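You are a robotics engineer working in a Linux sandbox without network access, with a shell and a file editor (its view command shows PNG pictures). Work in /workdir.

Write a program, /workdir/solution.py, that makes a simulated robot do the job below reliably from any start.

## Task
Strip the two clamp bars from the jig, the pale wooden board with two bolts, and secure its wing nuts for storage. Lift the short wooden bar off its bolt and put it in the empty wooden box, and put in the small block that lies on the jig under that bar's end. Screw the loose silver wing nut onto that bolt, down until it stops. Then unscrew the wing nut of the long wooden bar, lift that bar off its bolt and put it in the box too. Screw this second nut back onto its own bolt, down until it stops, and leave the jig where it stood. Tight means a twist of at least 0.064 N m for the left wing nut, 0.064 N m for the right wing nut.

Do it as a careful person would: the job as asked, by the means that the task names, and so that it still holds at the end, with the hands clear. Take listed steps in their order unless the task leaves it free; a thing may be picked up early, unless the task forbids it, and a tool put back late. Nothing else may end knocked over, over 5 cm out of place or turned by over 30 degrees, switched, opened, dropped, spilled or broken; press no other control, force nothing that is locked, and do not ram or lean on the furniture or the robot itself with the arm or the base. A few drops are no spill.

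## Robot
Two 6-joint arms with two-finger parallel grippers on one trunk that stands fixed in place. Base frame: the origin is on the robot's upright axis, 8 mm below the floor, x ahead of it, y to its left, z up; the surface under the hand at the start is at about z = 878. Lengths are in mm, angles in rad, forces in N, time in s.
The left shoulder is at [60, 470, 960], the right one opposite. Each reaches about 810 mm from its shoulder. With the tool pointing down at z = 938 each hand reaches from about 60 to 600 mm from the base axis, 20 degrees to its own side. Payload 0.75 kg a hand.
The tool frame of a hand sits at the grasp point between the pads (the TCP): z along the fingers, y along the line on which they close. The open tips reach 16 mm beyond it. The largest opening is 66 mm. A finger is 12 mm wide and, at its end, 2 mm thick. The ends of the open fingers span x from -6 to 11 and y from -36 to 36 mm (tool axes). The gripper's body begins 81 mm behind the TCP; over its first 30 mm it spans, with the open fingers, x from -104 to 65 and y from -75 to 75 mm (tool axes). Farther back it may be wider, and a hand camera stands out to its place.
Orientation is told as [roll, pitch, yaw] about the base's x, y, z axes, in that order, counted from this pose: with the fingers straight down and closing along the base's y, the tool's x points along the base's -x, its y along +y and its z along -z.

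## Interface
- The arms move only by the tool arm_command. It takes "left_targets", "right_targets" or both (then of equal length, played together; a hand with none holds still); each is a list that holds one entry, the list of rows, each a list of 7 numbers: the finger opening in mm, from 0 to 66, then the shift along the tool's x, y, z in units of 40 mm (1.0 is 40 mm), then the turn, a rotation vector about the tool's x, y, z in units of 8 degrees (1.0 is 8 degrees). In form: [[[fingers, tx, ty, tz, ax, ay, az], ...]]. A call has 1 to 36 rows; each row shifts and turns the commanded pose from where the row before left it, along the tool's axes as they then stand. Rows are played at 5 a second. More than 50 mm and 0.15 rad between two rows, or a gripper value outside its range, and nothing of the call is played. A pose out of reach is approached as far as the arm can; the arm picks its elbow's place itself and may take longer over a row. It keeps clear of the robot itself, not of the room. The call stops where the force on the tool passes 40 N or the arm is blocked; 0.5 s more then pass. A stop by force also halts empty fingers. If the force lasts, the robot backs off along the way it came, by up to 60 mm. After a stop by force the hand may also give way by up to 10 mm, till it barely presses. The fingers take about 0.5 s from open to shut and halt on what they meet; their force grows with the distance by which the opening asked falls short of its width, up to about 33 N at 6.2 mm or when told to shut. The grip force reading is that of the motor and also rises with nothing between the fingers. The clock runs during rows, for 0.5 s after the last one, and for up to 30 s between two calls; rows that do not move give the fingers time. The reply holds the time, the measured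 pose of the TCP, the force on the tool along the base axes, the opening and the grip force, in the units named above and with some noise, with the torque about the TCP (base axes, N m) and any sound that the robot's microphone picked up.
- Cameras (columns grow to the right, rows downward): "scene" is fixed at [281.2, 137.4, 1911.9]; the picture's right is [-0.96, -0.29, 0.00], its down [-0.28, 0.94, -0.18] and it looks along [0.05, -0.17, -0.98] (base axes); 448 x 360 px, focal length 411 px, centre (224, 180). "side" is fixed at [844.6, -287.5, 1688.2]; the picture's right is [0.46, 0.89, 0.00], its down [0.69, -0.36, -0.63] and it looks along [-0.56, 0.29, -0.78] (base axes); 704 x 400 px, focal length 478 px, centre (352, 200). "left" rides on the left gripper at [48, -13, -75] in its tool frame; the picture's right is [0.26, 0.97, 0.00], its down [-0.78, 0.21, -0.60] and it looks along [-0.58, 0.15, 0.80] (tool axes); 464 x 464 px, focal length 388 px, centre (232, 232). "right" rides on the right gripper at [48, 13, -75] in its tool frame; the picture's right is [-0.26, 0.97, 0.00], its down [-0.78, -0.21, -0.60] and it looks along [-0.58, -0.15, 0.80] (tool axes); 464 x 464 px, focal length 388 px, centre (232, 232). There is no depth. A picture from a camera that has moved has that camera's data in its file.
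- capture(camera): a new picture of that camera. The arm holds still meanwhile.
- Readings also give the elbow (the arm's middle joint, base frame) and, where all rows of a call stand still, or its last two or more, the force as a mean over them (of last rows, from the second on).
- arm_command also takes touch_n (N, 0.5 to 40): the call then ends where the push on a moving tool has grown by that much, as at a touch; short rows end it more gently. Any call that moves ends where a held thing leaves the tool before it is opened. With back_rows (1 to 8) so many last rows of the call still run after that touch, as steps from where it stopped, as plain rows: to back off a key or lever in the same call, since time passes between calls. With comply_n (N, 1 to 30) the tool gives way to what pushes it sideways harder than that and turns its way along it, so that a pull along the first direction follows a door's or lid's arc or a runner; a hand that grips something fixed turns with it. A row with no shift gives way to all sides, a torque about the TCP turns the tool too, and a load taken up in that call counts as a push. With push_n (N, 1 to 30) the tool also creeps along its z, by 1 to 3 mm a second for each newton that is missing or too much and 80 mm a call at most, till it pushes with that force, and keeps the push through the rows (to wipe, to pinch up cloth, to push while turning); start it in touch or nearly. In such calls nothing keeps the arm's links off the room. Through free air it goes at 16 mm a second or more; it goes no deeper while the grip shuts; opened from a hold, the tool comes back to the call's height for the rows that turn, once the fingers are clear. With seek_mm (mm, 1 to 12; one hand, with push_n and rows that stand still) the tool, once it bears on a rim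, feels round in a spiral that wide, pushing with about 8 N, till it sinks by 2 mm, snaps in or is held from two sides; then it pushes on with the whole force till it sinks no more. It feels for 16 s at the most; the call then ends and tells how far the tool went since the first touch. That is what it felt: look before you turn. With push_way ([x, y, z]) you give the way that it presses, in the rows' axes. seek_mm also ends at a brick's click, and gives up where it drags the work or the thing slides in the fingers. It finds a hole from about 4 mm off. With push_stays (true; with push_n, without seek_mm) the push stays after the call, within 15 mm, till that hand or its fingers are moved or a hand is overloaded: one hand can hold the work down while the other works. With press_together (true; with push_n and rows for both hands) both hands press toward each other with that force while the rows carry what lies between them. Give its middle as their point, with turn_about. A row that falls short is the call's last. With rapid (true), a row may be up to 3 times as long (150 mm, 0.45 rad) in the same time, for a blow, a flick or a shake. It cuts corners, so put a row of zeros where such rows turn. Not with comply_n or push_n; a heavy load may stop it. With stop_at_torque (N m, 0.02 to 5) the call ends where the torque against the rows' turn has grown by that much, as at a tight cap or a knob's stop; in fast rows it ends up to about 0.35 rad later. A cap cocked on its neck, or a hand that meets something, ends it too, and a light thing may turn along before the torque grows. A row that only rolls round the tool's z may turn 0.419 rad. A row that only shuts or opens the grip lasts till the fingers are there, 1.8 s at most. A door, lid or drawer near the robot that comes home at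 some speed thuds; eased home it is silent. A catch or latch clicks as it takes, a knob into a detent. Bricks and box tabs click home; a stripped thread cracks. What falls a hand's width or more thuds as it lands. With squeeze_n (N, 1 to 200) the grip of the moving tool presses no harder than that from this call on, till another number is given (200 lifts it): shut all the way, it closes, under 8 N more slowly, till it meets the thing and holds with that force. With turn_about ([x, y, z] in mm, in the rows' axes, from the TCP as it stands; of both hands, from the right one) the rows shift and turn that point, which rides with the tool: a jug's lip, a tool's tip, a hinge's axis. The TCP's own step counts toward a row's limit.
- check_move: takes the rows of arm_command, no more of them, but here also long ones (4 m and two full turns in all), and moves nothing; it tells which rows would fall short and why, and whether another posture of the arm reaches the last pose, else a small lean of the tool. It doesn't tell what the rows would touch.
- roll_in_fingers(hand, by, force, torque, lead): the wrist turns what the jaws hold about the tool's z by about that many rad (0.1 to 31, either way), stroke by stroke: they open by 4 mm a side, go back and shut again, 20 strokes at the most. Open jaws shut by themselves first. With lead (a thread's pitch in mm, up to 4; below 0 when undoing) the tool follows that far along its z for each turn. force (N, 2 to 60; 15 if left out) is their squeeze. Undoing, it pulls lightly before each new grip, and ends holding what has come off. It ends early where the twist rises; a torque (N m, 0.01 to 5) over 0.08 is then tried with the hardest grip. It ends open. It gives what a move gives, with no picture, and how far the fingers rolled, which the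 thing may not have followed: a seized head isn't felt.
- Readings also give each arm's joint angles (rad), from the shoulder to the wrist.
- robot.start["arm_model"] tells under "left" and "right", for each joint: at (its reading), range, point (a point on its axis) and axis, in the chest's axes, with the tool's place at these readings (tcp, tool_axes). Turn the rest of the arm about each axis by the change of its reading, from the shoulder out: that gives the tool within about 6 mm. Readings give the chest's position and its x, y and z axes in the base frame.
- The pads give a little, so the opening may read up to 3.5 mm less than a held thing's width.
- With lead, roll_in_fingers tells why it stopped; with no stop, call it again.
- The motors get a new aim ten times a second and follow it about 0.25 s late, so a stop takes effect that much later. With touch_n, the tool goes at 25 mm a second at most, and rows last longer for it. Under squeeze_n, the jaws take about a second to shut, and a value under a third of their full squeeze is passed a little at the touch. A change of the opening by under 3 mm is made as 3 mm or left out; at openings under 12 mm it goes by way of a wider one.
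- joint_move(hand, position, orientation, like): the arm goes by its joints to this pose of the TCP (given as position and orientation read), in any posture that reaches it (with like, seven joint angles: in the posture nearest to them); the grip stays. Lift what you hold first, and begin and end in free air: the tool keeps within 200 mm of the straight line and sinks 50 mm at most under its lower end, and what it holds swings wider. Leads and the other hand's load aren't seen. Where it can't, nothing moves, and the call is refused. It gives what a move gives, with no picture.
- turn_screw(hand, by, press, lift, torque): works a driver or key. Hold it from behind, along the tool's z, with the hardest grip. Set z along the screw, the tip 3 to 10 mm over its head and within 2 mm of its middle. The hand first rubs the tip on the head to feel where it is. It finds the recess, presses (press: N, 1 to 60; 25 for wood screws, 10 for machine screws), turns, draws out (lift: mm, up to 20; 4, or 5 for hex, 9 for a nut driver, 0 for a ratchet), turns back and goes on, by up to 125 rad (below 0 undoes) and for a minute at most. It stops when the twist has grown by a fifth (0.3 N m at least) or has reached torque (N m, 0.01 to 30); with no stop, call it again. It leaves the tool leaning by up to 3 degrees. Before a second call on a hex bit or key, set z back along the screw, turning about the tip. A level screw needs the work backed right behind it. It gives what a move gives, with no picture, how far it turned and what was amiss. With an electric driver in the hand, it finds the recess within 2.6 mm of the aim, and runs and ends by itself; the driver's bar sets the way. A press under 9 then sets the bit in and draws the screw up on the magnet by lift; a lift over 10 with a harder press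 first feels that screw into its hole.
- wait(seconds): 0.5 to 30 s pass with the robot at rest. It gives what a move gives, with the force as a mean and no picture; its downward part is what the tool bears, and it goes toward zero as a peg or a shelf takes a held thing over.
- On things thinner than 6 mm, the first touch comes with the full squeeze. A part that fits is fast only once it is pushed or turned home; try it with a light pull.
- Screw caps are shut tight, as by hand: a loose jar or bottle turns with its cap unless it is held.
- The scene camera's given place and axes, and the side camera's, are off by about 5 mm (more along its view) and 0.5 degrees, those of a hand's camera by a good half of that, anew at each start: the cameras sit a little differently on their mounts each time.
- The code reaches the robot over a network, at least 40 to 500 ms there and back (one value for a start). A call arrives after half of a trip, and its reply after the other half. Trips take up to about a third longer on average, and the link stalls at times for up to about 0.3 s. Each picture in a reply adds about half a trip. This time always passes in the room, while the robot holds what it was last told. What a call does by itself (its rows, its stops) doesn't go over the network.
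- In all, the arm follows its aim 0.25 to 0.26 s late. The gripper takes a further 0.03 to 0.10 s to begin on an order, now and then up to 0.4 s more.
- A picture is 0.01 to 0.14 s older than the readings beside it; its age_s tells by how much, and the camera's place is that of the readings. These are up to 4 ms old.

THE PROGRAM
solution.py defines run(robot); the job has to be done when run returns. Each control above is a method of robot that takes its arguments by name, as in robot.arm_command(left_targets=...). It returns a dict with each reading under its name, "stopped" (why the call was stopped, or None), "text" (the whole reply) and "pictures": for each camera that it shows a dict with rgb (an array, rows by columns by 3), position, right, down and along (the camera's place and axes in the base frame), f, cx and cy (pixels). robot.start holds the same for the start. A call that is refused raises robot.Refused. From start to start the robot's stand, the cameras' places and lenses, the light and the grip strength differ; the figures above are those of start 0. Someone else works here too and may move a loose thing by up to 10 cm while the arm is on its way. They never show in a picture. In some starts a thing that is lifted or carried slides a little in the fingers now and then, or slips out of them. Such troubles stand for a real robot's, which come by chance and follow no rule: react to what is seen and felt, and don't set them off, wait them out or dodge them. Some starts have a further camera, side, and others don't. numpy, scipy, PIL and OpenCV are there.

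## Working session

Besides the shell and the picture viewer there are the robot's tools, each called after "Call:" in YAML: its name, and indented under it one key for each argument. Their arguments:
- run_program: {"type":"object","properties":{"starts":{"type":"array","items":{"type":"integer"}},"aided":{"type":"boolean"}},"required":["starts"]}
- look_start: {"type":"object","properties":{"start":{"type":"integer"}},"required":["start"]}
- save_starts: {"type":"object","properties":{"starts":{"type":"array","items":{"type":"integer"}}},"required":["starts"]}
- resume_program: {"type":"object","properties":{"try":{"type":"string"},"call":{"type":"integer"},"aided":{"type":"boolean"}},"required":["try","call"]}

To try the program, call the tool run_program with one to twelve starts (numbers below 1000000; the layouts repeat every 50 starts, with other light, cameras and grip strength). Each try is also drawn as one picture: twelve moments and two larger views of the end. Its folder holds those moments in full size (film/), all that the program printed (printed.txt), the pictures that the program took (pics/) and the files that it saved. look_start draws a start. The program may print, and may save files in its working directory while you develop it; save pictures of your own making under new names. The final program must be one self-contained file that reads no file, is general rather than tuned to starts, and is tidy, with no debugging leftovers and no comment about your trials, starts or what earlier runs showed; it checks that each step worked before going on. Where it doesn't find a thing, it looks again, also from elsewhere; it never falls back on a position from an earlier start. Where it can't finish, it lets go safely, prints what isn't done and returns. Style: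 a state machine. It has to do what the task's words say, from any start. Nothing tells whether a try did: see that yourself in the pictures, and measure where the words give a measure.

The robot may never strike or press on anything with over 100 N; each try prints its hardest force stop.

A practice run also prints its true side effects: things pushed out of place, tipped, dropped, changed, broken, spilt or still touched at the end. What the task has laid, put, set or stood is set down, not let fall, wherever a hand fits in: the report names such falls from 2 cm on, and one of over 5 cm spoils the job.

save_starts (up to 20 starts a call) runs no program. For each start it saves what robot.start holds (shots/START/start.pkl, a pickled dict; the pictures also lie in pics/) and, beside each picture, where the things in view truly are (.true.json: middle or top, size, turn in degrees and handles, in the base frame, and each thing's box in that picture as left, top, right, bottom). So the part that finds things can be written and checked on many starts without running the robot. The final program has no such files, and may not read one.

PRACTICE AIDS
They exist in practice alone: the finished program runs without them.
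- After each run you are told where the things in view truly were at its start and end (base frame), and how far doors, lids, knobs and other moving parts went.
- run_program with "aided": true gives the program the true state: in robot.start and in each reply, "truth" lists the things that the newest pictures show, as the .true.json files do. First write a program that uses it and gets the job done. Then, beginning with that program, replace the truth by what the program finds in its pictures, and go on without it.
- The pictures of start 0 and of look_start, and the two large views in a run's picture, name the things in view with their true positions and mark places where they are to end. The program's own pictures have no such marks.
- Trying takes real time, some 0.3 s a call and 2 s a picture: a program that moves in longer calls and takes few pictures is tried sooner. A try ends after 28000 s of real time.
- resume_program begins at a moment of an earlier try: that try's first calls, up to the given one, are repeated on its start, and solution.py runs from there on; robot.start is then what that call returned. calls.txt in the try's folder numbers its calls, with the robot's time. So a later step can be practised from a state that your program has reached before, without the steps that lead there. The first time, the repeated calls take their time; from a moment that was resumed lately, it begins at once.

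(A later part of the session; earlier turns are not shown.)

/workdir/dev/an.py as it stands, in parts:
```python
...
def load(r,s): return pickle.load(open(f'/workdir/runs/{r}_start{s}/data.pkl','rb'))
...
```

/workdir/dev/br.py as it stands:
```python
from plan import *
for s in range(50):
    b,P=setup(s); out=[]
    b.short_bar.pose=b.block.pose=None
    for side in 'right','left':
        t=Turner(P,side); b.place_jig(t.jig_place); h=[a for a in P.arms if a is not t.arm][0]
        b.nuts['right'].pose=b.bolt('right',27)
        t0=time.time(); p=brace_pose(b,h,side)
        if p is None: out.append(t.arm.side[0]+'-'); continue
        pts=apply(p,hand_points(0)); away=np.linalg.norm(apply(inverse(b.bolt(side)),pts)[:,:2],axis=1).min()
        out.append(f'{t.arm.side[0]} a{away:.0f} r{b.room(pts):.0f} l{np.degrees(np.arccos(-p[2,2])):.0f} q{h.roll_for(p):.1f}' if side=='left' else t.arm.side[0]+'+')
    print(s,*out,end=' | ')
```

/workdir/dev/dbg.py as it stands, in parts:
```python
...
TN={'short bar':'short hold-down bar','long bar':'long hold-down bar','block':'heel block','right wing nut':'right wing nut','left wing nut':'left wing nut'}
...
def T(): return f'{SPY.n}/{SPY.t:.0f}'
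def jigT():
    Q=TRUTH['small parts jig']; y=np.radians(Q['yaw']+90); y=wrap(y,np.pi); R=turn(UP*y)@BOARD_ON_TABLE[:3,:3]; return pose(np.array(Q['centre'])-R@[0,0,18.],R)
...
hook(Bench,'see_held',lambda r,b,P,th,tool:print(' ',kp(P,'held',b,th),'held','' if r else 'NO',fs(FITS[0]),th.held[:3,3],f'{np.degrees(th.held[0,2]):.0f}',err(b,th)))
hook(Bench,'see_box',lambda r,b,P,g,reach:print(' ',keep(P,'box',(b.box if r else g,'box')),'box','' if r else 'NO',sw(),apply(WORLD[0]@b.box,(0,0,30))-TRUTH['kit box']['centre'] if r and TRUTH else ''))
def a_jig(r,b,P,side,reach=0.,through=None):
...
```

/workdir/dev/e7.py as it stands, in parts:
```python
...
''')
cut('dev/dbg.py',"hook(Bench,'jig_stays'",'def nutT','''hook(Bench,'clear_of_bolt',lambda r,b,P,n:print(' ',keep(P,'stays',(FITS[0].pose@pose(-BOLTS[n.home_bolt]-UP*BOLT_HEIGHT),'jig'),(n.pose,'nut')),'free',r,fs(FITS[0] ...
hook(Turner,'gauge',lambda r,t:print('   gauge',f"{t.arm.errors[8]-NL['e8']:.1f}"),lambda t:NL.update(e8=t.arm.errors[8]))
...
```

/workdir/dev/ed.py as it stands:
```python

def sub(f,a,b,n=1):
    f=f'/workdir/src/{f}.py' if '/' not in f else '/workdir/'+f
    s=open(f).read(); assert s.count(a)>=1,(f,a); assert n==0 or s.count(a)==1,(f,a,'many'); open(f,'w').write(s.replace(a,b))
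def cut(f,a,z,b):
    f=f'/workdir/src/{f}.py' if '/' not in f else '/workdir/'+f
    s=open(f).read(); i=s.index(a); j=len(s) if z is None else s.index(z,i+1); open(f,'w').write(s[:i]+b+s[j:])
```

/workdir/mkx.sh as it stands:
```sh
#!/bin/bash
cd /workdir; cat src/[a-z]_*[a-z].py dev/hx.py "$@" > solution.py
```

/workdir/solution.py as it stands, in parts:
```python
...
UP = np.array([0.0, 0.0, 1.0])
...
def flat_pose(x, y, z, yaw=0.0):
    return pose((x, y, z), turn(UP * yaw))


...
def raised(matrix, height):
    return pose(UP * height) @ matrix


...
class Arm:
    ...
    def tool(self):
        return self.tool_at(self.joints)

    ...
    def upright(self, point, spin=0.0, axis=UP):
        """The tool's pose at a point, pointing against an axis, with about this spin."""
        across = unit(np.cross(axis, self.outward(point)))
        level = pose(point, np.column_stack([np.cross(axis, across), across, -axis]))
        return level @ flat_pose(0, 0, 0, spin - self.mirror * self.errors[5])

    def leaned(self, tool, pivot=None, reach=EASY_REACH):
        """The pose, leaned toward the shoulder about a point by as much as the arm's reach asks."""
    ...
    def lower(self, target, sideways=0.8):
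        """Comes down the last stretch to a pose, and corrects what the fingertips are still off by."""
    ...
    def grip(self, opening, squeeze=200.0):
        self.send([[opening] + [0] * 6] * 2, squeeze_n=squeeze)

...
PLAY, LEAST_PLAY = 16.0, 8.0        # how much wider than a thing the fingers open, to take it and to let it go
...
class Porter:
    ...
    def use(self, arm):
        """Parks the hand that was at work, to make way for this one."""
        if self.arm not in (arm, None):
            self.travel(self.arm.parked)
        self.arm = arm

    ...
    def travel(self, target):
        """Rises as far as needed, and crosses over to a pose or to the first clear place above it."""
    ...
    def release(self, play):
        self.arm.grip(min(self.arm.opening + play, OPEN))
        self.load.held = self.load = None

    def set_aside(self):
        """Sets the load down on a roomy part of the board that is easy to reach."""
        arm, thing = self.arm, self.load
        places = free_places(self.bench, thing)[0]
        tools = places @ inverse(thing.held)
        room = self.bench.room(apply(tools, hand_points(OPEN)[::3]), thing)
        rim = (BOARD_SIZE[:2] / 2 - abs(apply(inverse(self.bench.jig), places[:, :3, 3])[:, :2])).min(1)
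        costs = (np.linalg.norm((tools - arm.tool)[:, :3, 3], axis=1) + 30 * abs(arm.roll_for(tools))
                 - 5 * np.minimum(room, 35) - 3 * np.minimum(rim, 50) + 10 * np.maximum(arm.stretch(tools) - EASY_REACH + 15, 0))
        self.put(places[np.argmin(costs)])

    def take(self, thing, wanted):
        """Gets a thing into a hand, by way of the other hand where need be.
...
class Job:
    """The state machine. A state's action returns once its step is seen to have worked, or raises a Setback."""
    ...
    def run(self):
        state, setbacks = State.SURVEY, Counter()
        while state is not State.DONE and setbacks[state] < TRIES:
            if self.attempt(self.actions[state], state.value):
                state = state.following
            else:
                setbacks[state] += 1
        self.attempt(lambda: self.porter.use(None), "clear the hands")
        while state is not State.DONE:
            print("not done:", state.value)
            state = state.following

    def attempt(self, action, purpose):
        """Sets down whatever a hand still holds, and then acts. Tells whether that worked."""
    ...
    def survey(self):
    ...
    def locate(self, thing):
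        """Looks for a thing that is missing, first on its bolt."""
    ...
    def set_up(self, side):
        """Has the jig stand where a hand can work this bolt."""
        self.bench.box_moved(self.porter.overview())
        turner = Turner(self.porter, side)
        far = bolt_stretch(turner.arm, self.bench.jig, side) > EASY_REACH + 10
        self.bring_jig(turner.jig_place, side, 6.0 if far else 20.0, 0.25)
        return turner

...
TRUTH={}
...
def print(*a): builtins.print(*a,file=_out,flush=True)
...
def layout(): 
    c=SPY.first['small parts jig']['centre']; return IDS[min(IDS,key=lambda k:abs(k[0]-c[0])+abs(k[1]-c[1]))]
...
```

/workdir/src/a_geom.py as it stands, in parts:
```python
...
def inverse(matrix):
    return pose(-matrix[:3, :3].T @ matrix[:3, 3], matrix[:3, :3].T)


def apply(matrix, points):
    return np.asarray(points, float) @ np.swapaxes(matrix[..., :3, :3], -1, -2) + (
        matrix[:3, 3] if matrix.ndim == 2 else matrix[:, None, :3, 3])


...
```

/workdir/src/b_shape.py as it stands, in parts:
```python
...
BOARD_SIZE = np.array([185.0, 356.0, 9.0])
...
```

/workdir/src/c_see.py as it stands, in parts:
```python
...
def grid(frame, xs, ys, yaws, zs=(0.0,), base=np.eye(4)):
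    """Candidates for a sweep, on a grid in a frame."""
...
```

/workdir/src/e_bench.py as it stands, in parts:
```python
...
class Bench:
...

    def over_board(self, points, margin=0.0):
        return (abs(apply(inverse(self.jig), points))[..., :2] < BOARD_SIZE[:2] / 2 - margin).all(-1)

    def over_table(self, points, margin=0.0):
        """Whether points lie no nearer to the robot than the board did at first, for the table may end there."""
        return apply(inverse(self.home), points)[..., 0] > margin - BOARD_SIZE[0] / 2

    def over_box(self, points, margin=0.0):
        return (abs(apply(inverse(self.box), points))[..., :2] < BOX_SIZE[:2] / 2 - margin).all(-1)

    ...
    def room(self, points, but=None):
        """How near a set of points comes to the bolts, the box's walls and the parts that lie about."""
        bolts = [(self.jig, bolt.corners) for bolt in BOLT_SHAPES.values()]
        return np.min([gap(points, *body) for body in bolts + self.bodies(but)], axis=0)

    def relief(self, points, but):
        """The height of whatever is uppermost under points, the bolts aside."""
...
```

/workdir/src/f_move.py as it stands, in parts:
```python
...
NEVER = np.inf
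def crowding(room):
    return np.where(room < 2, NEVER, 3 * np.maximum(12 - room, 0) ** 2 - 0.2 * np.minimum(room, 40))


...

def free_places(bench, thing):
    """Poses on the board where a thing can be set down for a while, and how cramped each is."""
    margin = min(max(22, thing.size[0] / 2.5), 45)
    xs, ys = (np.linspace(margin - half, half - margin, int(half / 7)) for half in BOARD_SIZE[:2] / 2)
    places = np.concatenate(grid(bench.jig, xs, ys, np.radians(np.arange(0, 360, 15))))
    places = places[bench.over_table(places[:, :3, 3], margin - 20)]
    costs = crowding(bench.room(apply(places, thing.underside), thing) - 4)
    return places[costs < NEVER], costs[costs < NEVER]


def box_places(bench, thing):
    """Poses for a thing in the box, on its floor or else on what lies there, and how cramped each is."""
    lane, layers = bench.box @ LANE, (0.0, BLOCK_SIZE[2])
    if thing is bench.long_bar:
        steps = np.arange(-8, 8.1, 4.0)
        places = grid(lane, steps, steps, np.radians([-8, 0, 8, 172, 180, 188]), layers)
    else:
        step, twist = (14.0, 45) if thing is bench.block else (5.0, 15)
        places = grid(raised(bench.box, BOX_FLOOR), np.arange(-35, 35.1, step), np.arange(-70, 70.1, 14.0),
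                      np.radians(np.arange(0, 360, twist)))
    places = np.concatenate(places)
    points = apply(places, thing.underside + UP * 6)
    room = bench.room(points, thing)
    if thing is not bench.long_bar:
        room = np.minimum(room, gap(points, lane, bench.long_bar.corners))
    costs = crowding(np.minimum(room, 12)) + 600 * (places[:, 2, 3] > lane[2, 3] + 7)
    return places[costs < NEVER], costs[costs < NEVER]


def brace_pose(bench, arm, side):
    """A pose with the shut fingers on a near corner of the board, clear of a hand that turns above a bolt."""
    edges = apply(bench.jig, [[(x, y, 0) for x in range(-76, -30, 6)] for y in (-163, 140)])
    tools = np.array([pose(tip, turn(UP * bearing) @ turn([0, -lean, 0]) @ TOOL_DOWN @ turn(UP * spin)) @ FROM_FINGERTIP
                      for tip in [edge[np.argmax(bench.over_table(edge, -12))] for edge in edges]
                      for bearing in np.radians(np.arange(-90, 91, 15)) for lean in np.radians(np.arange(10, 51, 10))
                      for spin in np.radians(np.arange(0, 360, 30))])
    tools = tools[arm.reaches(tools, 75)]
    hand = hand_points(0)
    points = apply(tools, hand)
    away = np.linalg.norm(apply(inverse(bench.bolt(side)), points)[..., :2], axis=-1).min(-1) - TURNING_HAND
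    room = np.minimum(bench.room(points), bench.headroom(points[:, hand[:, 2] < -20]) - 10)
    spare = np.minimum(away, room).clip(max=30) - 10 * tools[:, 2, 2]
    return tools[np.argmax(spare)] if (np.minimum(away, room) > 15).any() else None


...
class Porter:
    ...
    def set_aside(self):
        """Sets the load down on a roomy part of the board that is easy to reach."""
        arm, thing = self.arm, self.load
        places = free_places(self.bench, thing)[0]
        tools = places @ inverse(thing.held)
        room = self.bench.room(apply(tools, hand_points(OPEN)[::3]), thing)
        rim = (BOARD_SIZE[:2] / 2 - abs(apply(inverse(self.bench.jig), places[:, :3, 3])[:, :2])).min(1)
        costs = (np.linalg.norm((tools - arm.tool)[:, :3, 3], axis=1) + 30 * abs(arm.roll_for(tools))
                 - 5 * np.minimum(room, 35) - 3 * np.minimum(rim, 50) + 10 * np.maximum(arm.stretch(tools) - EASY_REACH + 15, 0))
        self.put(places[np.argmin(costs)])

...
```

```bash
cd /workdir && grep -n -A22 "stow long bar" runs/029_start15/out.txt | head -40 | cut -c1-150; ls runs/029_start15 runs/029_start15/film
```

```text
125:== 1001/1650 real 1811 cpu 168 stow long bar
126-  77 jig  m0.17 s0.78 v0.31 (-51,82,0.4 y-13) jig -52,83,0 y-13 t5
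127-  78 again long bar  m0.44 s0.66 v0.83 e14,-13,1 t5
128-  79 again long bar  m0.35 s0.71 v0.63 e9,-6,-2 t5
129-1021/1682 picked long bar l -10.0 28.2 [ 1.6  0.  23.5] jig -56,93,0 y-14 t5
130-  80 held  m0.41 s0.79 v0.65 [ 3.3  1.6 25.5] -7 e7,8,-6 t18
131-  ! 1030 1697.9 ['heard: thud, thud']
132-1030/1698 released; fell 882.0 believed -3.6 e39,126,879 t0 jig -39,99,0 y-18 t5
133-  81 again long bar NO m0.03 s0.18 v0.83 e39,126,879 t0
134-setback while trying to put the long bar in the box: the long bar is no longer where it was
135:== 1035/1711 real 1874 cpu 174 stow long bar
136-  82 jig  m0.21 s0.78 v0.37 (-38,98,0.3 y-17) jig -39,99,0 y-18 t5
137-1050/1742 swung 14 jig -85,102,0 y-5 t5
138-  83 jig  m0.17 s0.76 v0.32 (-83,101,0.6 y-4) jig -85,102,0 y-5 t5
139-  84 jig  m0.08 s0.62 v0.19 (-83,101,0.6 y-4) jig -85,102,0 y-5 t5
140-1065/1765 dragged l l [ 37. -21.] jig -56,84,0 y-3 t5
141-  85 jig  m0.21 s0.87 v0.34 (-55,83,0.4 y-2) jig -56,84,0 y-3 t5
142-  86 jig  m0.26 s0.89 v0.39 (-55,83,0.5 y-2) jig -56,84,0 y-3 t5
143-  87 on_bolt long bar NO m0.14 s0.18 v0.98 e60,112,878 t0
144-  88 lying long bar  m0.38 s0.50 v1.00 ; m0.42 s0.61 v0.65 e20,115,878 t0
145-  89 again long bar  m0.47 s0.56 v1.00 e21,112,878 t0
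146-setback while trying to put the long bar in the box: no hand can get hold of the long bar
147:== 1075/1786 real 1943 cpu 188 stow long bar
148-  90 jig  m0.22 s0.88 v0.34 (-55,84,0.4 y-2) jig -56,84,0 y-3 t5
149-  91 jig  m0.26 s0.90 v0.39 (-55,83,0.4 y-2) jig -56,84,0 y-3 t5
150-  92 on_bolt long bar NO m0.13 s0.17 v1.00 e21,112,871 t0
151-  93 lying long bar  m0.54 s0.77 v0.85 ; m0.51 s0.74 v0.90 e5,107,870 t0
152-  94 again long bar NO m0.48 s0.44 v0.95 e5,107,870 t0
153-  95 lying long bar  m0.47 s0.47 v0.95 ; m0.52 s0.59 v1.00 e-40,13,876 t0
154-  96 again long bar  m0.40 s0.48 v0.87 e-35,3,876 t0
155-  97 again long bar NO m0.08 s0.17 v0.84 e-35,3,876 t0
156-setback while trying to put the long bar in the box: the long bar is no longer where it was
157:== 1091/1828 real 1989 cpu 208 stow long bar
158-  98 jig  m0.18 s0.77 v0.33 (-55,84,0.3 y-2) jig -56,84,0 y-3 t5
159-  99 jig  m0.26 s0.91 v0.40 (-55,83,0.4 y-2) jig -56,84,0 y-3 t5
160-  100 on_bolt long bar NO m0.13 s0.21 v0.99 e-35,3,869 t0
161-  101 lying long bar  m0.64 s0.87 v0.96 ; m0.50 s0.53 v0.99 e-30,-17,871 t0
162-  102 again long bar  m0.61 s0.83 v0.94 e-21,-26,868 t0
163-  103 again long bar  m0.42 s0.58 v0.85 e-6,-24,868 t0
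164-  104 again long bar  m0.34 s0.61 v0.76 e3,-14,866 t0
runs/029_start15:
calls.txt
film
film.png
log.pkl
out.txt
pics
printed.txt
solution.py
trace.pkl

runs/029_start15/film:
00_0s.png
01_64s.png
02_140s.png
03_247s.png
04_474s.png
05_655s.png
06_987s.png
07_1298s.png
08_1645s.png
09_1787s.png
10_1920s.png
11_2066s.png
```

```bash
cd /workdir/dev && cat > _e.py <<'EOF'
from ed import *
cut('f_move','def free_places','def box_places','''def free_places(bench, thing):
    """Poses on the board where a thing can be set down for a while, and how cramped or near the edge each is."""
    margin = 20 + thing.size[0] / 20
    xs, ys = (np.linspace(margin - half, half - margin, int(half / 7)) for half in BOARD_SIZE[:2] / 2)
    places = np.concatenate(grid(bench.jig, xs, ys, np.radians(np.arange(0, 360, 15))))
    places = places[bench.over_table(places[:, :3, 3])]
    costs = (crowding(bench.room(apply(places, thing.underside), thing) - 4)
             + np.maximum(20 + thing.size[0] / 6 - bench.inset(places[:, :3, 3]), 0) ** 2 / 3)
    return places[costs < NEVER], costs[costs < NEVER]


''')
sub('e_bench','''    def over_board(self, points, margin=0.0):
        return (abs(apply(inverse(self.jig), points))[..., :2] < BOARD_SIZE[:2] / 2 - margin).all(-1)
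''','''    def inset(self, points):
        """How far points lie within the board's edge."""
        return (BOARD_SIZE[:2] / 2 - abs(apply(inverse(self.jig), points))[..., :2]).min(-1)

    def over_board(self, points, margin=0.0):
        return self.inset(points) > margin
''')
sub('f_move','''        rim = (BOARD_SIZE[:2] / 2 - abs(apply(inverse(self.bench.jig), places[:, :3, 3])[:, :2])).min(1)
''','''        rim = self.bench.inset(places[:, :3, 3])
''')
EOF
python _e.py; rm _e.py;  (echo 15 20 23 35 14 7 17 30 46 0 1 2 3 16| xargs -P 2 -n 1 python plan.py 2>&1 | sort -n | cut -c1-170)
```

```text
0 | l-10 (-56,-102,15) r15 [7 17] | r-10 [10 17] | r0 (-71,-157,120) l0 | (36,65,60) l0 (-53,-75,-90) r-15 [3 7] | l0
1 | l-5 (-67,-140,60) r-20 [6 17] | l-5 (-59,-143,75) r-25 [2 8] | l0 | (36,65,60) l5 (-64,-149,-120) r-20 [2 8] | l0
2 | l-5 (-67,-140,60) r-5 [9 17] | l-10 (-71,-156,90) r0 [10 18] | r0 (-71,-157,120) l0 | (36,65,45) l0 (-64,-100,-0) r-15 [3 5] | l0
3 | l-10 (-56,-102,15) r-10 [10 17] | r0 [10 18] | l0 | (36,65,60) l0 (-53,-87,-90) r-10 [3 5] | l0
7 | l-5 (-67,-140,60) r-15 [6 17] | l-5 (-71,-143,135) r-15 [6 14] | l-5 (12,78,60) l0 | (24,65,75) l5 (-64,-149,-120) r-15 [3 8] | l0
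14 | l-5 (-67,-153,75) r-5 [9 17] | l-10 (-71,-156,90) r5 [10 17] | r-5 (-71,-157,120) l0 | (36,65,60) l-10 (-64,-112,15) r-15 [3 5] | l0
15 | r-35 [3 11] | r0 [10 17] | r0 | (36,65,60) l-5 (-43,-75,-165) r-40 [6 7] | l0
16 | r10 [10 17] | r0 [10 17] | r0 | (36,65,45) l0 (-53,-75,-105) r0 [2 5] | l0
17 | l-5 (-67,-140,60) r-15 [6 17] | l-5 (-71,-156,-15) r-10 [2 18] | l0 | (36,65,60) l5 (-64,-149,-120) r-15 [3 7] | l0
20 | l-5 (-67,-140,60) r-25 [6 17] | l-10 (-59,-143,60) r-25 [2 8] | l10 (24,78,-105) l0 | (24,65,75) l5 (-64,-149,-120) r-25 [6 7] | l0
23 | l-20 (-34,-102,-0) r-20 [6 17] | r0 [10 17] | r0 | (36,65,60) l-10 (-64,-112,15) r-15 [3 7] | l0
30 | l-5 (-67,-140,60) r-15 [6 17] | l-5 (-71,-156,60) r-10 [2 10] | l0 | (36,65,60) l5 (-64,-149,-120) r-15 [3 7] | l0
35 | l-25 (-56,-89,0) r-5 [9 17] | r15 [6 18] | r0 | (36,65,60) l0 (-53,-75,-105) r-15 [3 5] | l0
46 | l-5 (-67,-140,60) r-15 [6 17] | l-5 (-71,-143,-60) r-15 [6 14] | l0 | (36,65,60) l5 (-64,-149,-120) r-15 [3 8] | l0
```

```bash
cd /workdir/dev && cat > _e.py <<'EOF'
from ed import *
cut('f_move','    places = places[bench.over_table','    return places[costs < NEVER]','''    places = places[bench.inland(places[:, :3, 3]) > 0]
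    rim = np.minimum(bench.inset(places[:, :3, 3]), bench.inland(places[:, :3, 3]) + 15)
    costs = (crowding(bench.room(apply(places, thing.underside), thing) - 4)
             + np.maximum(20 + thing.size[0] / 6 - rim, 0) ** 2 / 2)
''')
cut('e_bench','    def over_table','    def over_box','''    def inland(self, points):
        """How far points lie beyond where the board's near edge was at first. Short of that the table may end."""
        return apply(inverse(self.home), points)[..., 0] + BOARD_SIZE[0] / 2

''')
sub('f_move','bench.over_table(edge, -12)','bench.inland(edge) > -12')
EOF
python _e.py; rm _e.py;  (echo 15 20 23 35 14 7 17 30 46 0 1 2 3 16| xargs -P 2 -n 1 python plan.py 2>&1 | sort -n | cut -c1-170); python br.py | tr '|' '\n' | grep -E "^ ?(14|15|20|23|35) "
```

```text
0 | l-10 (-56,-102,15) r15 [7 17] | r-10 [10 17] | r0 (-59,-143,105) l0 | (36,65,60) l0 (-53,-75,-90) r-15 [3 7] | l0
1 | l-5 (-67,-140,60) r-20 [6 17] | l-5 (-59,-143,75) r-25 [2 8] | l0 | (36,65,60) l5 (-64,-149,-120) r-20 [2 8] | l0
2 | l-5 (-67,-140,60) r-5 [9 17] | l-10 (-71,-156,90) r0 [10 18] | r0 (-71,-157,120) l0 | (36,65,45) l0 (-64,-100,-0) r-15 [3 5] | l0
3 | l-10 (-56,-102,15) r-10 [10 17] | r0 [10 18] | l0 | (36,65,60) l0 (-53,-87,-90) r-10 [3 5] | l0
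7 | l-5 (-67,-140,60) r-15 [6 17] | l-5 (-71,-143,135) r-15 [6 14] | l-5 (12,78,60) l0 | (24,65,75) l5 (-64,-149,-120) r-15 [3 8] | l0
14 | l-10 (-56,-102,15) r25 [9 17] | l-10 (-59,-156,105) r5 [10 17] | r-5 (-59,-157,120) l0 | (36,65,60) l-10 (-64,-112,15) r-15 [3 7] | l0
15 | r-35 [3 11] | r0 [10 17] | r0 | (36,65,60) l-5 (-43,-75,-165) r-40 [6 7] | l0
16 | r10 [10 17] | r0 [10 17] | r0 | (36,65,45) l0 (-53,-75,-105) r0 [2 5] | l0
17 | l-5 (-67,-140,60) r-15 [6 17] | l-5 (-71,-156,-15) r-10 [2 18] | l0 | (36,65,60) l5 (-64,-149,-120) r-15 [3 7] | l0
20 | l-5 (-67,-140,60) r-25 [6 17] | l-10 (-59,-143,60) r-25 [2 8] | l10 (24,78,-105) l0 | (24,65,75) l5 (-64,-149,-120) r-25 [6 7] | l0
23 | l-20 (-34,-102,-0) r-20 [6 17] | r0 [10 17] | r0 | (36,65,60) l0 (-43,-62,-105) r-25 [6 7] | l0
30 | l-5 (-67,-140,60) r-15 [6 17] | l-5 (-71,-156,60) r-10 [2 10] | l0 | (36,65,60) l5 (-64,-149,-120) r-15 [3 7] | l0
35 | l-25 (-56,-89,0) r-5 [9 17] | r15 [6 18] | r0 | (36,65,60) l0 (-53,-75,-105) r-15 [3 5] | l0
46 | l-5 (-67,-140,60) r-15 [6 17] | l-5 (-71,-143,-60) r-15 [6 14] | l0 | (36,65,60) l5 (-64,-149,-120) r-15 [3 8] | l0
 14 l- l a133 r21 l40 q-1.4 
 15 r+ l a135 r23 l40 q1.1 
 20 l- l a135 r19 l40 q-1.4 
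 23 r+ l a130 r29 l40 q2.0 
 35 r+ l a130 r21 l40 q2.0 
```

```bash
cd /workdir/dev && cat > _e.py <<'EOF'
from ed import *
sub('f_move','''    def set_aside(self):''','''    def let_down(self):
        """Lowers the load onto whatever is under it, and lets go of it."""
        points = apply(self.load.pose, self.load.underside)[None]
        self.arm.lower(raised(self.arm.tool, (self.bench.relief(points, self.load) - points[..., 2]).max()), 3.0)
        self.release(PLAY)

    def set_aside(self):''')
sub('h_job','''        self.attempt(lambda: self.porter.use(None), "clear the hands")
''','''        while not self.attempt(lambda: self.porter.use(None), "clear the hands") and self.porter.load:
            self.porter.let_down()
''')
sub('dev/dbg.py',"lambda r,b,P,g,reach:print","lambda r,b,P,g,reach,**k:print")
EOF
python _e.py; rm _e.py
cat > n2.py <<'EOF'
_main=main
def main(robot):
    global JOB
    if layout() not in (3,11,46): return _main(robot)
    JOB=j=Job(robot); j.survey(); b,p=j.bench,j.porter; n=b.short_bar; rnd=np.random.default_rng(layout())
    def fix():
        j.set_up('right'); j.locate(n)
        p.take(n,lambda a,g:0.)
    for k in range(11):
        for a in range(3):
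            if j.attempt(fix,'fix'): break
        else: break
        print('== GOT',T(),a)
        y=rnd.uniform(-215,-150) if p.arm.side=='right' else rnd.uniform(-185,-90)
        at=b.jig@flat_pose(rnd.uniform(-60,0),y,rnd.uniform(55,70))
        p.travel(p.arm.leaned(p.arm.upright(at[:3,3]+UP*18,rnd.uniform(-1.5,1.5)))); p.arm.grip(40); n.pose=p.arm.tool@n.held; p.load=n.held=None; n.missing=True
        robot.capture(camera='scene'); t=TRUTH[TN[n.name]]; print('== DROP',apply(inverse(jigT()),t['centre']),t['tilt'])
    print('END',T())
EOF
cd ..; ./mkx.sh dev/dbg.py dev/n2.py; python -m pyflakes solution.py 2>&1 | head; python -c "import solution"
```

```text
python3.13: No module named pyflakes
```

Call:
run_program:
  starts: [3,11,46,101,104,109,112,115,123,135,140,148]
  aided: true

```text
start 3: the program ran to its end; ended at 148 s after 79 calls; force stops 0; side effects: hold down is still touched; picture: runs/030_start3/film.png
truly, at the start (base frame, mm): short hold-down bar middle [323.0, 41.0, 897.0], turned -31.0 degrees; kit box top [361.0, -155.0, 868.0], turned -90.0 degrees; heel block middle [337.0, 15.0, 886.0], turned -60.0 degrees; small parts jig middle [339.0, 175.0, 897.0], turned -90.0 degrees; long hold-down bar middle [331.0, 143.0, 885.0], turned -36.0 degrees; left wing nut middle [333.0, 140.0, 913.0], turned -90.0 degrees; kit box middle [361.0, -155.0, 893.0], turned -90.0 degrees; right wing nut middle [231.0, -55.0, 871.0], turned -90.0 degrees; pine offcut middle [505.0, -226.0, 870.0], turned -125.0 degrees; pine offcut middle [511.0, -271.0, 870.0], turned -9.0 degrees; pine offcut middle [502.0, -316.0, 870.0], turned -133.0 degrees
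truly, at the end (base frame, mm): short hold-down bar middle [141.0, -35.0, 839.0], turned -88.0 degrees; kit box top [360.0, -169.0, 868.0], turned -89.0 degrees; heel block middle [337.0, 18.0, 886.0], turned -60.0 degrees; small parts jig middle [339.0, 177.0, 897.0], turned -90.0 degrees; long hold-down bar middle [331.0, 145.0, 885.0], turned -37.0 degrees; kit box middle [360.0, -169.0, 893.0], turned -89.0 degrees; right wing nut middle [231.0, -55.0, 871.0], turned -90.0 degrees; left wing nut middle [333.0, 143.0, 913.0], turned -90.0 degrees; pine offcut middle [505.0, -226.0, 870.0], turned -125.0 degrees; pine offcut middle [511.0, -271.0, 870.0], turned -9.0 degrees; pine offcut middle [502.0, -316.0, 870.0], turned -133.0 degrees; table insert middle [662.0, 24.0, 858.0], turned -90.0 degrees

start 11: the program ran to its end; ended at 123 s after 64 calls; force stops 0; side effects: none; picture: runs/030_start11/film.png
truly, at the start (base frame, mm): short hold-down bar middle [366.0, -13.0, 897.0], turned -29.0 degrees; kit box top [411.0, -208.0, 868.0], turned -88.0 degrees; heel block middle [381.0, -39.0, 886.0], turned -58.0 degrees; small parts jig middle [378.0, 121.0, 898.0], turned -88.0 degrees; long hold-down bar middle [371.0, 89.0, 885.0], turned -34.0 degrees; left wing nut middle [373.0, 86.0, 914.0], turned -88.0 degrees; right wing nut middle [278.0, -112.0, 871.0], turned -88.0 degrees; kit box middle [411.0, -208.0, 893.0], turned -88.0 degrees; pine offcut middle [558.0, -274.0, 870.0], turned -123.0 degrees; pine offcut middle [565.0, -318.0, 870.0], turned -7.0 degrees; pine offcut middle [558.0, -364.0, 870.0], turned -132.0 degrees
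truly, at the end (base frame, mm): short hold-down bar middle [350.0, -74.0, 876.0], turned 9.0 degrees; kit box top [411.0, -208.0, 868.0], turned -88.0 degrees; heel block middle [381.0, -29.0, 886.0], turned -59.0 degrees; small parts jig middle [378.0, 121.0, 898.0], turned -88.0 degrees; long hold-down bar middle [371.0, 88.0, 885.0], turned -34.0 degrees; right wing nut middle [278.0, -112.0, 871.0], turned -88.0 degrees; left wing nut middle [373.0, 86.0, 914.0], turned -88.0 degrees; kit box middle [411.0, -208.0, 893.0], turned -88.0 degrees; pine offcut middle [558.0, -274.0, 870.0], turned -123.0 degrees; pine offcut middle [558.0, -364.0, 870.0], turned -132.0 degrees; pine offcut middle [565.0, -318.0, 870.0], turned -7.0 degrees; table insert middle [706.0, -19.0, 858.0], turned -88.0 degrees; sanding block middle [572.0, -543.0, 878.0], turned -80.0 degrees

start 46: the program ran to its end; ended at 117 s after 74 calls; force stops 1, the hardest at 47 N; side effects: none; picture: runs/030_start46/film.png
truly, at the start (base frame, mm): short hold-down bar middle [385.0, 97.0, 902.0], turned -26.0 degrees; kit box top [443.0, -95.0, 873.0], turned -84.0 degrees; heel block middle [402.0, 73.0, 891.0], turned -54.0 degrees; small parts jig middle [388.0, 232.0, 902.0], turned -84.0 degrees; long hold-down bar middle [384.0, 199.0, 890.0], turned -31.0 degrees; right wing nut middle [304.0, -8.0, 876.0], turned -84.0 degrees; left wing nut middle [386.0, 197.0, 918.0], turned -84.0 degrees; kit box middle [443.0, -95.0, 898.0], turned -84.0 degrees; pine offcut middle [593.0, -150.0, 875.0], turned -119.0 degrees; pine offcut middle [604.0, -194.0, 875.0], turned -3.0 degrees; pine offcut middle [600.0, -240.0, 875.0], turned -128.0 degrees
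truly, at the end (base frame, mm): short hold-down bar middle [346.0, 134.0, 886.0], turned -77.0 degrees; kit box top [443.0, -95.0, 873.0], turned -84.0 degrees; heel block middle [402.0, 73.0, 891.0], turned -54.0 degrees; small parts jig middle [388.0, 232.0, 902.0], turned -84.0 degrees; long hold-down bar middle [384.0, 199.0, 890.0], turned -31.0 degrees; left wing nut middle [386.0, 197.0, 918.0], turned -84.0 degrees; right wing nut middle [304.0, -8.0, 876.0], turned -84.0 degrees; kit box middle [443.0, -95.0, 898.0], turned -84.0 degrees; table insert middle [724.0, 114.0, 863.0], turned -84.0 degrees; pine offcut middle [600.0, -240.0, 875.0], turned -128.0 degrees; sanding block middle [626.0, -418.0, 883.0], turned -76.0 degrees; pine offcut middle [604.0, -194.0, 875.0], turned -3.0 degrees; pine offcut middle [593.0, -150.0, 875.0], turned -119.0 degrees

start 101: the program ran to its end; ended at 1814 s after 1166 calls; force stops 0; side effects: none; picture: runs/030_start101/film.png
truly, at the start (base frame, mm): short hold-down bar middle [410.0, 109.0, 895.0], turned -25.0 degrees; kit box top [468.0, -83.0, 866.0], turned -84.0 degrees; heel block middle [427.0, 85.0, 884.0], turned -54.0 degrees; small parts jig middle [412.0, 243.0, 895.0], turned -84.0 degrees; long hold-down bar middle [408.0, 211.0, 883.0], turned -30.0 degrees; left wing nut middle [410.0, 208.0, 911.0], turned -84.0 degrees; right wing nut middle [329.0, 4.0, 869.0], turned -84.0 degrees
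truly, at the end (base frame, mm): short hold-down bar middle [477.0, -129.0, 872.0], turned -103.0 degrees; kit box top [462.0, -84.0, 866.0], turned -85.0 degrees; heel block middle [491.0, -36.0, 873.0], turned -86.0 degrees; small parts jig middle [411.0, 244.0, 895.0], turned -85.0 degrees; long hold-down bar middle [445.0, -65.0, 872.0], turned 88.0 degrees; left wing nut middle [408.0, 209.0, 911.0], turned 63.0 degrees; right wing nut middle [403.0, 110.0, 910.0], turned 154.0 degrees; kit box middle [462.0, -84.0, 891.0], turned -85.0 degrees; pine offcut middle [625.0, -227.0, 868.0], turned -128.0 degrees; sanding block middle [652.0, -406.0, 876.0], turned -76.0 degrees

start 104: the program ran to its end; ended at 2343 s after 1245 calls; force stops 1, the hardest at 40 N; side effects: none; picture: runs/030_start104/film.png
truly, at the start (base frame, mm): short hold-down bar middle [392.0, 8.0, 912.0], turned -29.0 degrees; kit box top [439.0, -187.0, 883.0], turned -88.0 degrees; heel block middle [407.0, -18.0, 902.0], turned -57.0 degrees; small parts jig middle [402.0, 142.0, 913.0], turned -88.0 degrees; long hold-down bar middle [395.0, 110.0, 900.0], turned -34.0 degrees; left wing nut middle [397.0, 107.0, 929.0], turned -88.0 degrees; right wing nut middle [305.0, -92.0, 886.0], turned -88.0 degrees; kit box middle [439.0, -187.0, 908.0], turned -88.0 degrees; pine offcut middle [586.0, -251.0, 886.0], turned -123.0 degrees; pine offcut middle [594.0, -295.0, 886.0], turned -6.0 degrees
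truly, at the end (base frame, mm): short hold-down bar middle [451.0, -226.0, 889.0], turned -103.0 degrees; kit box top [438.0, -186.0, 883.0], turned -87.0 degrees; heel block middle [398.0, -118.0, 891.0], turned -177.0 degrees; small parts jig middle [408.0, 143.0, 913.0], turned -88.0 degrees; long hold-down bar middle [424.0, -168.0, 889.0], turned -110.0 degrees; kit box middle [438.0, -186.0, 908.0], turned -87.0 degrees; left wing nut middle [403.0, 109.0, 929.0], turned -6.0 degrees; pine offcut middle [587.0, -341.0, 886.0], turned -131.0 degrees; pine offcut middle [594.0, -295.0, 886.0], turned -6.0 degrees; pine offcut middle [586.0, -251.0, 886.0], turned -123.0 degrees; right wing nut middle [392.0, 10.0, 928.0], turned 148.0 degrees; sanding block middle [603.0, -520.0, 893.0], turned -80.0 degrees

start 109: the program ran to its end; ended at 1797 s after 1200 calls; force stops 0; side effects: none; picture: runs/030_start109/film.png
truly, at the start (base frame, mm): short hold-down bar middle [419.0, 22.0, 904.0], turned -26.0 degrees; kit box top [474.0, -170.0, 875.0], turned -85.0 degrees; heel block middle [435.0, -2.0, 894.0], turned -55.0 degrees; small parts jig middle [423.0, 157.0, 905.0], turned -85.0 degrees; long hold-down bar middle [418.0, 124.0, 892.0], turned -31.0 degrees; left wing nut middle [420.0, 122.0, 921.0], turned -85.0 degrees; right wing nut middle [336.0, -81.0, 878.0], turned -85.0 degrees; kit box middle [474.0, -170.0, 900.0], turned -85.0 degrees
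truly, at the end (base frame, mm): short hold-down bar middle [484.0, -211.0, 881.0], turned 80.0 degrees; kit box top [474.0, -170.0, 875.0], turned -85.0 degrees; heel block middle [430.0, -116.0, 883.0], turned -84.0 degrees; small parts jig middle [423.0, 159.0, 905.0], turned -84.0 degrees; long hold-down bar middle [462.0, -162.0, 881.0], turned -99.0 degrees; left wing nut middle [421.0, 124.0, 921.0], turned -145.0 degrees; kit box middle [474.0, -170.0, 900.0], turned -85.0 degrees; right wing nut middle [417.0, 25.0, 920.0], turned 169.0 degrees; pine offcut middle [629.0, -317.0, 878.0], turned -128.0 degrees; pine offcut middle [634.0, -272.0, 878.0], turned -4.0 degrees; pine offcut middle [621.0, -226.0, 880.0], turned -120.0 degrees

start 112: the program ran to its end; ended at 2210 s after 1174 calls; force stops 0; side effects: none; picture: runs/030_start112/film.png
truly, at the start (base frame, mm): short hold-down bar middle [376.0, 19.0, 897.0], turned -30.0 degrees; kit box top [419.0, -176.0, 867.0], turned -89.0 degrees; heel block middle [391.0, -6.0, 886.0], turned -59.0 degrees; small parts jig middle [390.0, 153.0, 897.0], turned -89.0 degrees; long hold-down bar middle [383.0, 121.0, 884.0], turned -35.0 degrees; left wing nut middle [384.0, 119.0, 913.0], turned -89.0 degrees; right wing nut middle [287.0, -79.0, 871.0], turned -89.0 degrees; kit box middle [419.0, -176.0, 892.0], turned -89.0 degrees; pine offcut middle [565.0, -243.0, 870.0], turned -124.0 degrees; pine offcut middle [572.0, -288.0, 870.0], turned -8.0 degrees; pine offcut middle [564.0, -333.0, 870.0], turned -132.0 degrees
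truly, at the end (base frame, mm): short hold-down bar middle [423.0, -216.0, 874.0], turned -104.0 degrees; kit box top [419.0, -176.0, 867.0], turned -89.0 degrees; heel block middle [452.0, -243.0, 875.0], turned -177.0 degrees; small parts jig middle [398.0, 156.0, 897.0], turned -88.0 degrees; long hold-down bar middle [406.0, -155.0, 874.0], turned -106.0 degrees; kit box middle [419.0, -176.0, 892.0], turned -89.0 degrees; left wing nut middle [393.0, 121.0, 913.0], turned -137.0 degrees; pine offcut middle [564.0, -333.0, 870.0], turned -132.0 degrees; pine offcut middle [572.0, -288.0, 870.0], turned -8.0 degrees; pine offcut middle [565.0, -243.0, 870.0], turned -124.0 degrees; sanding block middle [576.0, -513.0, 877.0], turned -81.0 degrees; right wing nut middle [383.0, 22.0, 912.0], turned 162.0 degrees
truly, parts that move: mitre gauge head turns from 0 (shut) to 60 (open) degrees: -0 at the start, -0 to -0 on the way, -0 at the end

start 115: the program ran to its end; ended at 2276 s after 1483 calls; force stops 3, the hardest at 42 N; side effects: none; picture: runs/030_start115/film.png
truly, at the start (base frame, mm): short hold-down bar middle [532.0, -61.0, 910.0], turned -32.0 degrees; kit box top [570.0, -258.0, 880.0], turned -90.0 degrees; heel block middle [546.0, -87.0, 899.0], turned -60.0 degrees; small parts jig middle [549.0, 72.0, 910.0], turned -90.0 degrees; long hold-down bar middle [541.0, 40.0, 897.0], turned -37.0 degrees; right wing nut middle [440.0, -157.0, 884.0], turned -90.0 degrees; left wing nut middle [543.0, 38.0, 926.0], turned -90.0 degrees; kit box middle [570.0, -258.0, 905.0], turned -90.0 degrees
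truly, at the end (base frame, mm): short hold-down bar middle [582.0, -301.0, 887.0], turned 74.0 degrees; kit box top [569.0, -262.0, 880.0], turned -90.0 degrees; heel block middle [532.0, -191.0, 888.0], turned 180.0 degrees; small parts jig middle [547.0, 70.0, 910.0], turned -91.0 degrees; long hold-down bar middle [564.0, -245.0, 887.0], turned 76.0 degrees; kit box middle [569.0, -262.0, 905.0], turned -90.0 degrees; right wing nut middle [526.0, -63.0, 925.0], turned -108.0 degrees
truly, parts that move: mitre gauge head turns from 0 (shut) to 60 (open) degrees: -0 at the start, -0 to -0 on the way, -0 at the end; mitre lock knob turns from 0 (shut) to 120 (open) degrees: -0 at the start, -0 to -0 on the way, -0 at the end

start 123: the program ran to its end; ended at 2307 s after 1448 calls; force stops 2, the hardest at 40 N; side effects: none; picture: runs/030_start123/film.png
truly, at the start (base frame, mm): short hold-down bar middle [479.0, -36.0, 913.0], turned -37.0 degrees; kit box top [498.0, -235.0, 884.0], turned -96.0 degrees; heel block middle [491.0, -63.0, 903.0], turned -65.0 degrees; small parts jig middle [508.0, 95.0, 914.0], turned -96.0 degrees; long hold-down bar middle [497.0, 64.0, 901.0], turned -42.0 degrees; right wing nut middle [379.0, -123.0, 887.0], turned -96.0 degrees; left wing nut middle [499.0, 61.0, 930.0], turned -96.0 degrees; kit box middle [498.0, -235.0, 909.0], turned -96.0 degrees; pine offcut middle [632.0, -317.0, 889.0], turned -131.0 degrees
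truly, at the end (base frame, mm): short hold-down bar middle [508.0, -277.0, 890.0], turned 70.0 degrees; kit box top [497.0, -239.0, 884.0], turned -96.0 degrees; heel block middle [467.0, -165.0, 891.0], turned -5.0 degrees; small parts jig middle [507.0, 94.0, 914.0], turned -98.0 degrees; long hold-down bar middle [489.0, -219.0, 890.0], turned -111.0 degrees; kit box middle [497.0, -239.0, 909.0], turned -96.0 degrees; pine offcut middle [637.0, -365.0, 886.0], turned -15.0 degrees; pine offcut middle [632.0, -317.0, 889.0], turned -131.0 degrees; right wing nut middle [468.0, -34.0, 929.0], turned -106.0 degrees; left wing nut middle [496.0, 61.0, 930.0], turned -135.0 degrees
truly, parts that move: mitre gauge head turns from 0 (shut) to 60 (open) degrees: -0 at the start, -0 to -0 on the way, -0 at the end

start 135: the program ran to its end; ended at 2762 s after 1416 calls; force stops 2, the hardest at 40 N; side effects: none; picture: runs/030_start135/film.png
truly, at the start (base frame, mm): short hold-down bar middle [460.0, -51.0, 907.0], turned -38.0 degrees; kit box top [476.0, -250.0, 878.0], turned -97.0 degrees; heel block middle [471.0, -78.0, 896.0], turned -66.0 degrees; small parts jig middle [491.0, 80.0, 907.0], turned -97.0 degrees; long hold-down bar middle [480.0, 49.0, 895.0], turned -43.0 degrees; right wing nut middle [358.0, -136.0, 881.0], turned -97.0 degrees; left wing nut middle [481.0, 47.0, 923.0], turned -97.0 degrees; kit box middle [476.0, -250.0, 903.0], turned -97.0 degrees
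truly, at the end (base frame, mm): short hold-down bar middle [479.0, -289.0, 884.0], turned 69.0 degrees; kit box top [476.0, -247.0, 878.0], turned -96.0 degrees; heel block middle [444.0, -175.0, 885.0], turned 129.0 degrees; small parts jig middle [491.0, 79.0, 907.0], turned -96.0 degrees; long hold-down bar middle [472.0, -236.0, 890.0], turned 69.0 degrees; kit box middle [476.0, -247.0, 903.0], turned -96.0 degrees; pine offcut middle [598.0, -425.0, 880.0], turned -140.0 degrees; pine offcut middle [612.0, -382.0, 880.0], turned -15.0 degrees; pine offcut middle [611.0, -336.0, 880.0], turned -132.0 degrees; right wing nut middle [458.0, -51.0, 922.0], turned -102.0 degrees; left wing nut middle [481.0, 45.0, 923.0], turned 59.0 degrees; sanding block middle [586.0, -605.0, 888.0], turned -89.0 degrees
truly, parts that move: mitre gauge head turns from 0 (shut) to 60 (open) degrees: -0 at the start, -0 to -0 on the way, -0 at the end

start 140: the program ran to its end; ended at 2154 s after 1224 calls; force stops 0; side effects: none; picture: runs/030_start140/film.png
truly, at the start (base frame, mm): short hold-down bar middle [405.0, 50.0, 901.0], turned -29.0 degrees; kit box top [451.0, -144.0, 871.0], turned -88.0 degrees; heel block middle [420.0, 25.0, 890.0], turned -58.0 degrees; small parts jig middle [416.0, 184.0, 901.0], turned -88.0 degrees; long hold-down bar middle [409.0, 152.0, 888.0], turned -34.0 degrees; left wing nut middle [411.0, 150.0, 917.0], turned -88.0 degrees; right wing nut middle [317.0, -49.0, 875.0], turned -88.0 degrees; kit box middle [451.0, -144.0, 896.0], turned -88.0 degrees; pine offcut middle [597.0, -209.0, 874.0], turned -123.0 degrees; pine offcut middle [605.0, -254.0, 874.0], turned -7.0 degrees
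truly, at the end (base frame, mm): short hold-down bar middle [460.0, -182.0, 878.0], turned -103.0 degrees; kit box top [451.0, -144.0, 871.0], turned -88.0 degrees; heel block middle [411.0, -88.0, 879.0], turned -88.0 degrees; small parts jig middle [410.0, 185.0, 901.0], turned -88.0 degrees; long hold-down bar middle [437.0, -132.0, 878.0], turned -104.0 degrees; left wing nut middle [405.0, 151.0, 917.0], turned 47.0 degrees; kit box middle [451.0, -144.0, 896.0], turned -88.0 degrees; right wing nut middle [396.0, 52.0, 916.0], turned -11.0 degrees; pine offcut middle [596.0, -297.0, 876.0], turned -131.0 degrees; pine offcut middle [605.0, -254.0, 874.0], turned -7.0 degrees; sanding block middle [613.0, -479.0, 881.0], turned -80.0 degrees; pine offcut middle [597.0, -209.0, 874.0], turned -123.0 degrees

start 148: the program ran to its end; ended at 1876 s after 1082 calls; force stops 0; side effects: none; picture: runs/030_start148/film.png
truly, at the start (base frame, mm): short hold-down bar middle [368.0, -21.0, 910.0], turned -35.0 degrees; kit box top [394.0, -219.0, 881.0], turned -94.0 degrees; heel block middle [380.0, -47.0, 899.0], turned -63.0 degrees; small parts jig middle [392.0, 112.0, 910.0], turned -94.0 degrees; long hold-down bar middle [382.0, 80.0, 897.0], turned -40.0 degrees; left wing nut middle [383.0, 78.0, 926.0], turned -94.0 degrees; right wing nut middle [271.0, -111.0, 884.0], turned -94.0 degrees; kit box middle [394.0, -219.0, 906.0], turned -94.0 degrees; pine offcut middle [534.0, -298.0, 883.0], turned -129.0 degrees; pine offcut middle [537.0, -343.0, 883.0], turned -12.0 degrees; pine offcut middle [526.0, -387.0, 883.0], turned -137.0 degrees
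truly, at the end (base frame, mm): short hold-down bar middle [400.0, -259.0, 887.0], turned -109.0 degrees; kit box top [394.0, -219.0, 881.0], turned -94.0 degrees; heel block middle [363.0, -145.0, 888.0], turned 177.0 degrees; small parts jig middle [397.0, 114.0, 910.0], turned -95.0 degrees; long hold-down bar middle [378.0, -195.0, 887.0], turned -116.0 degrees; kit box middle [394.0, -219.0, 906.0], turned -94.0 degrees; pine offcut middle [526.0, -387.0, 883.0], turned -137.0 degrees; pine offcut middle [537.0, -343.0, 883.0], turned -12.0 degrees; pine offcut middle [534.0, -298.0, 883.0], turned -129.0 degrees; left wing nut middle [388.0, 80.0, 926.0], turned 43.0 degrees; sanding block middle [523.0, -567.0, 891.0], turned -86.0 degrees; right wing nut middle [367.0, -16.0, 925.0], turned -113.0 degrees
```

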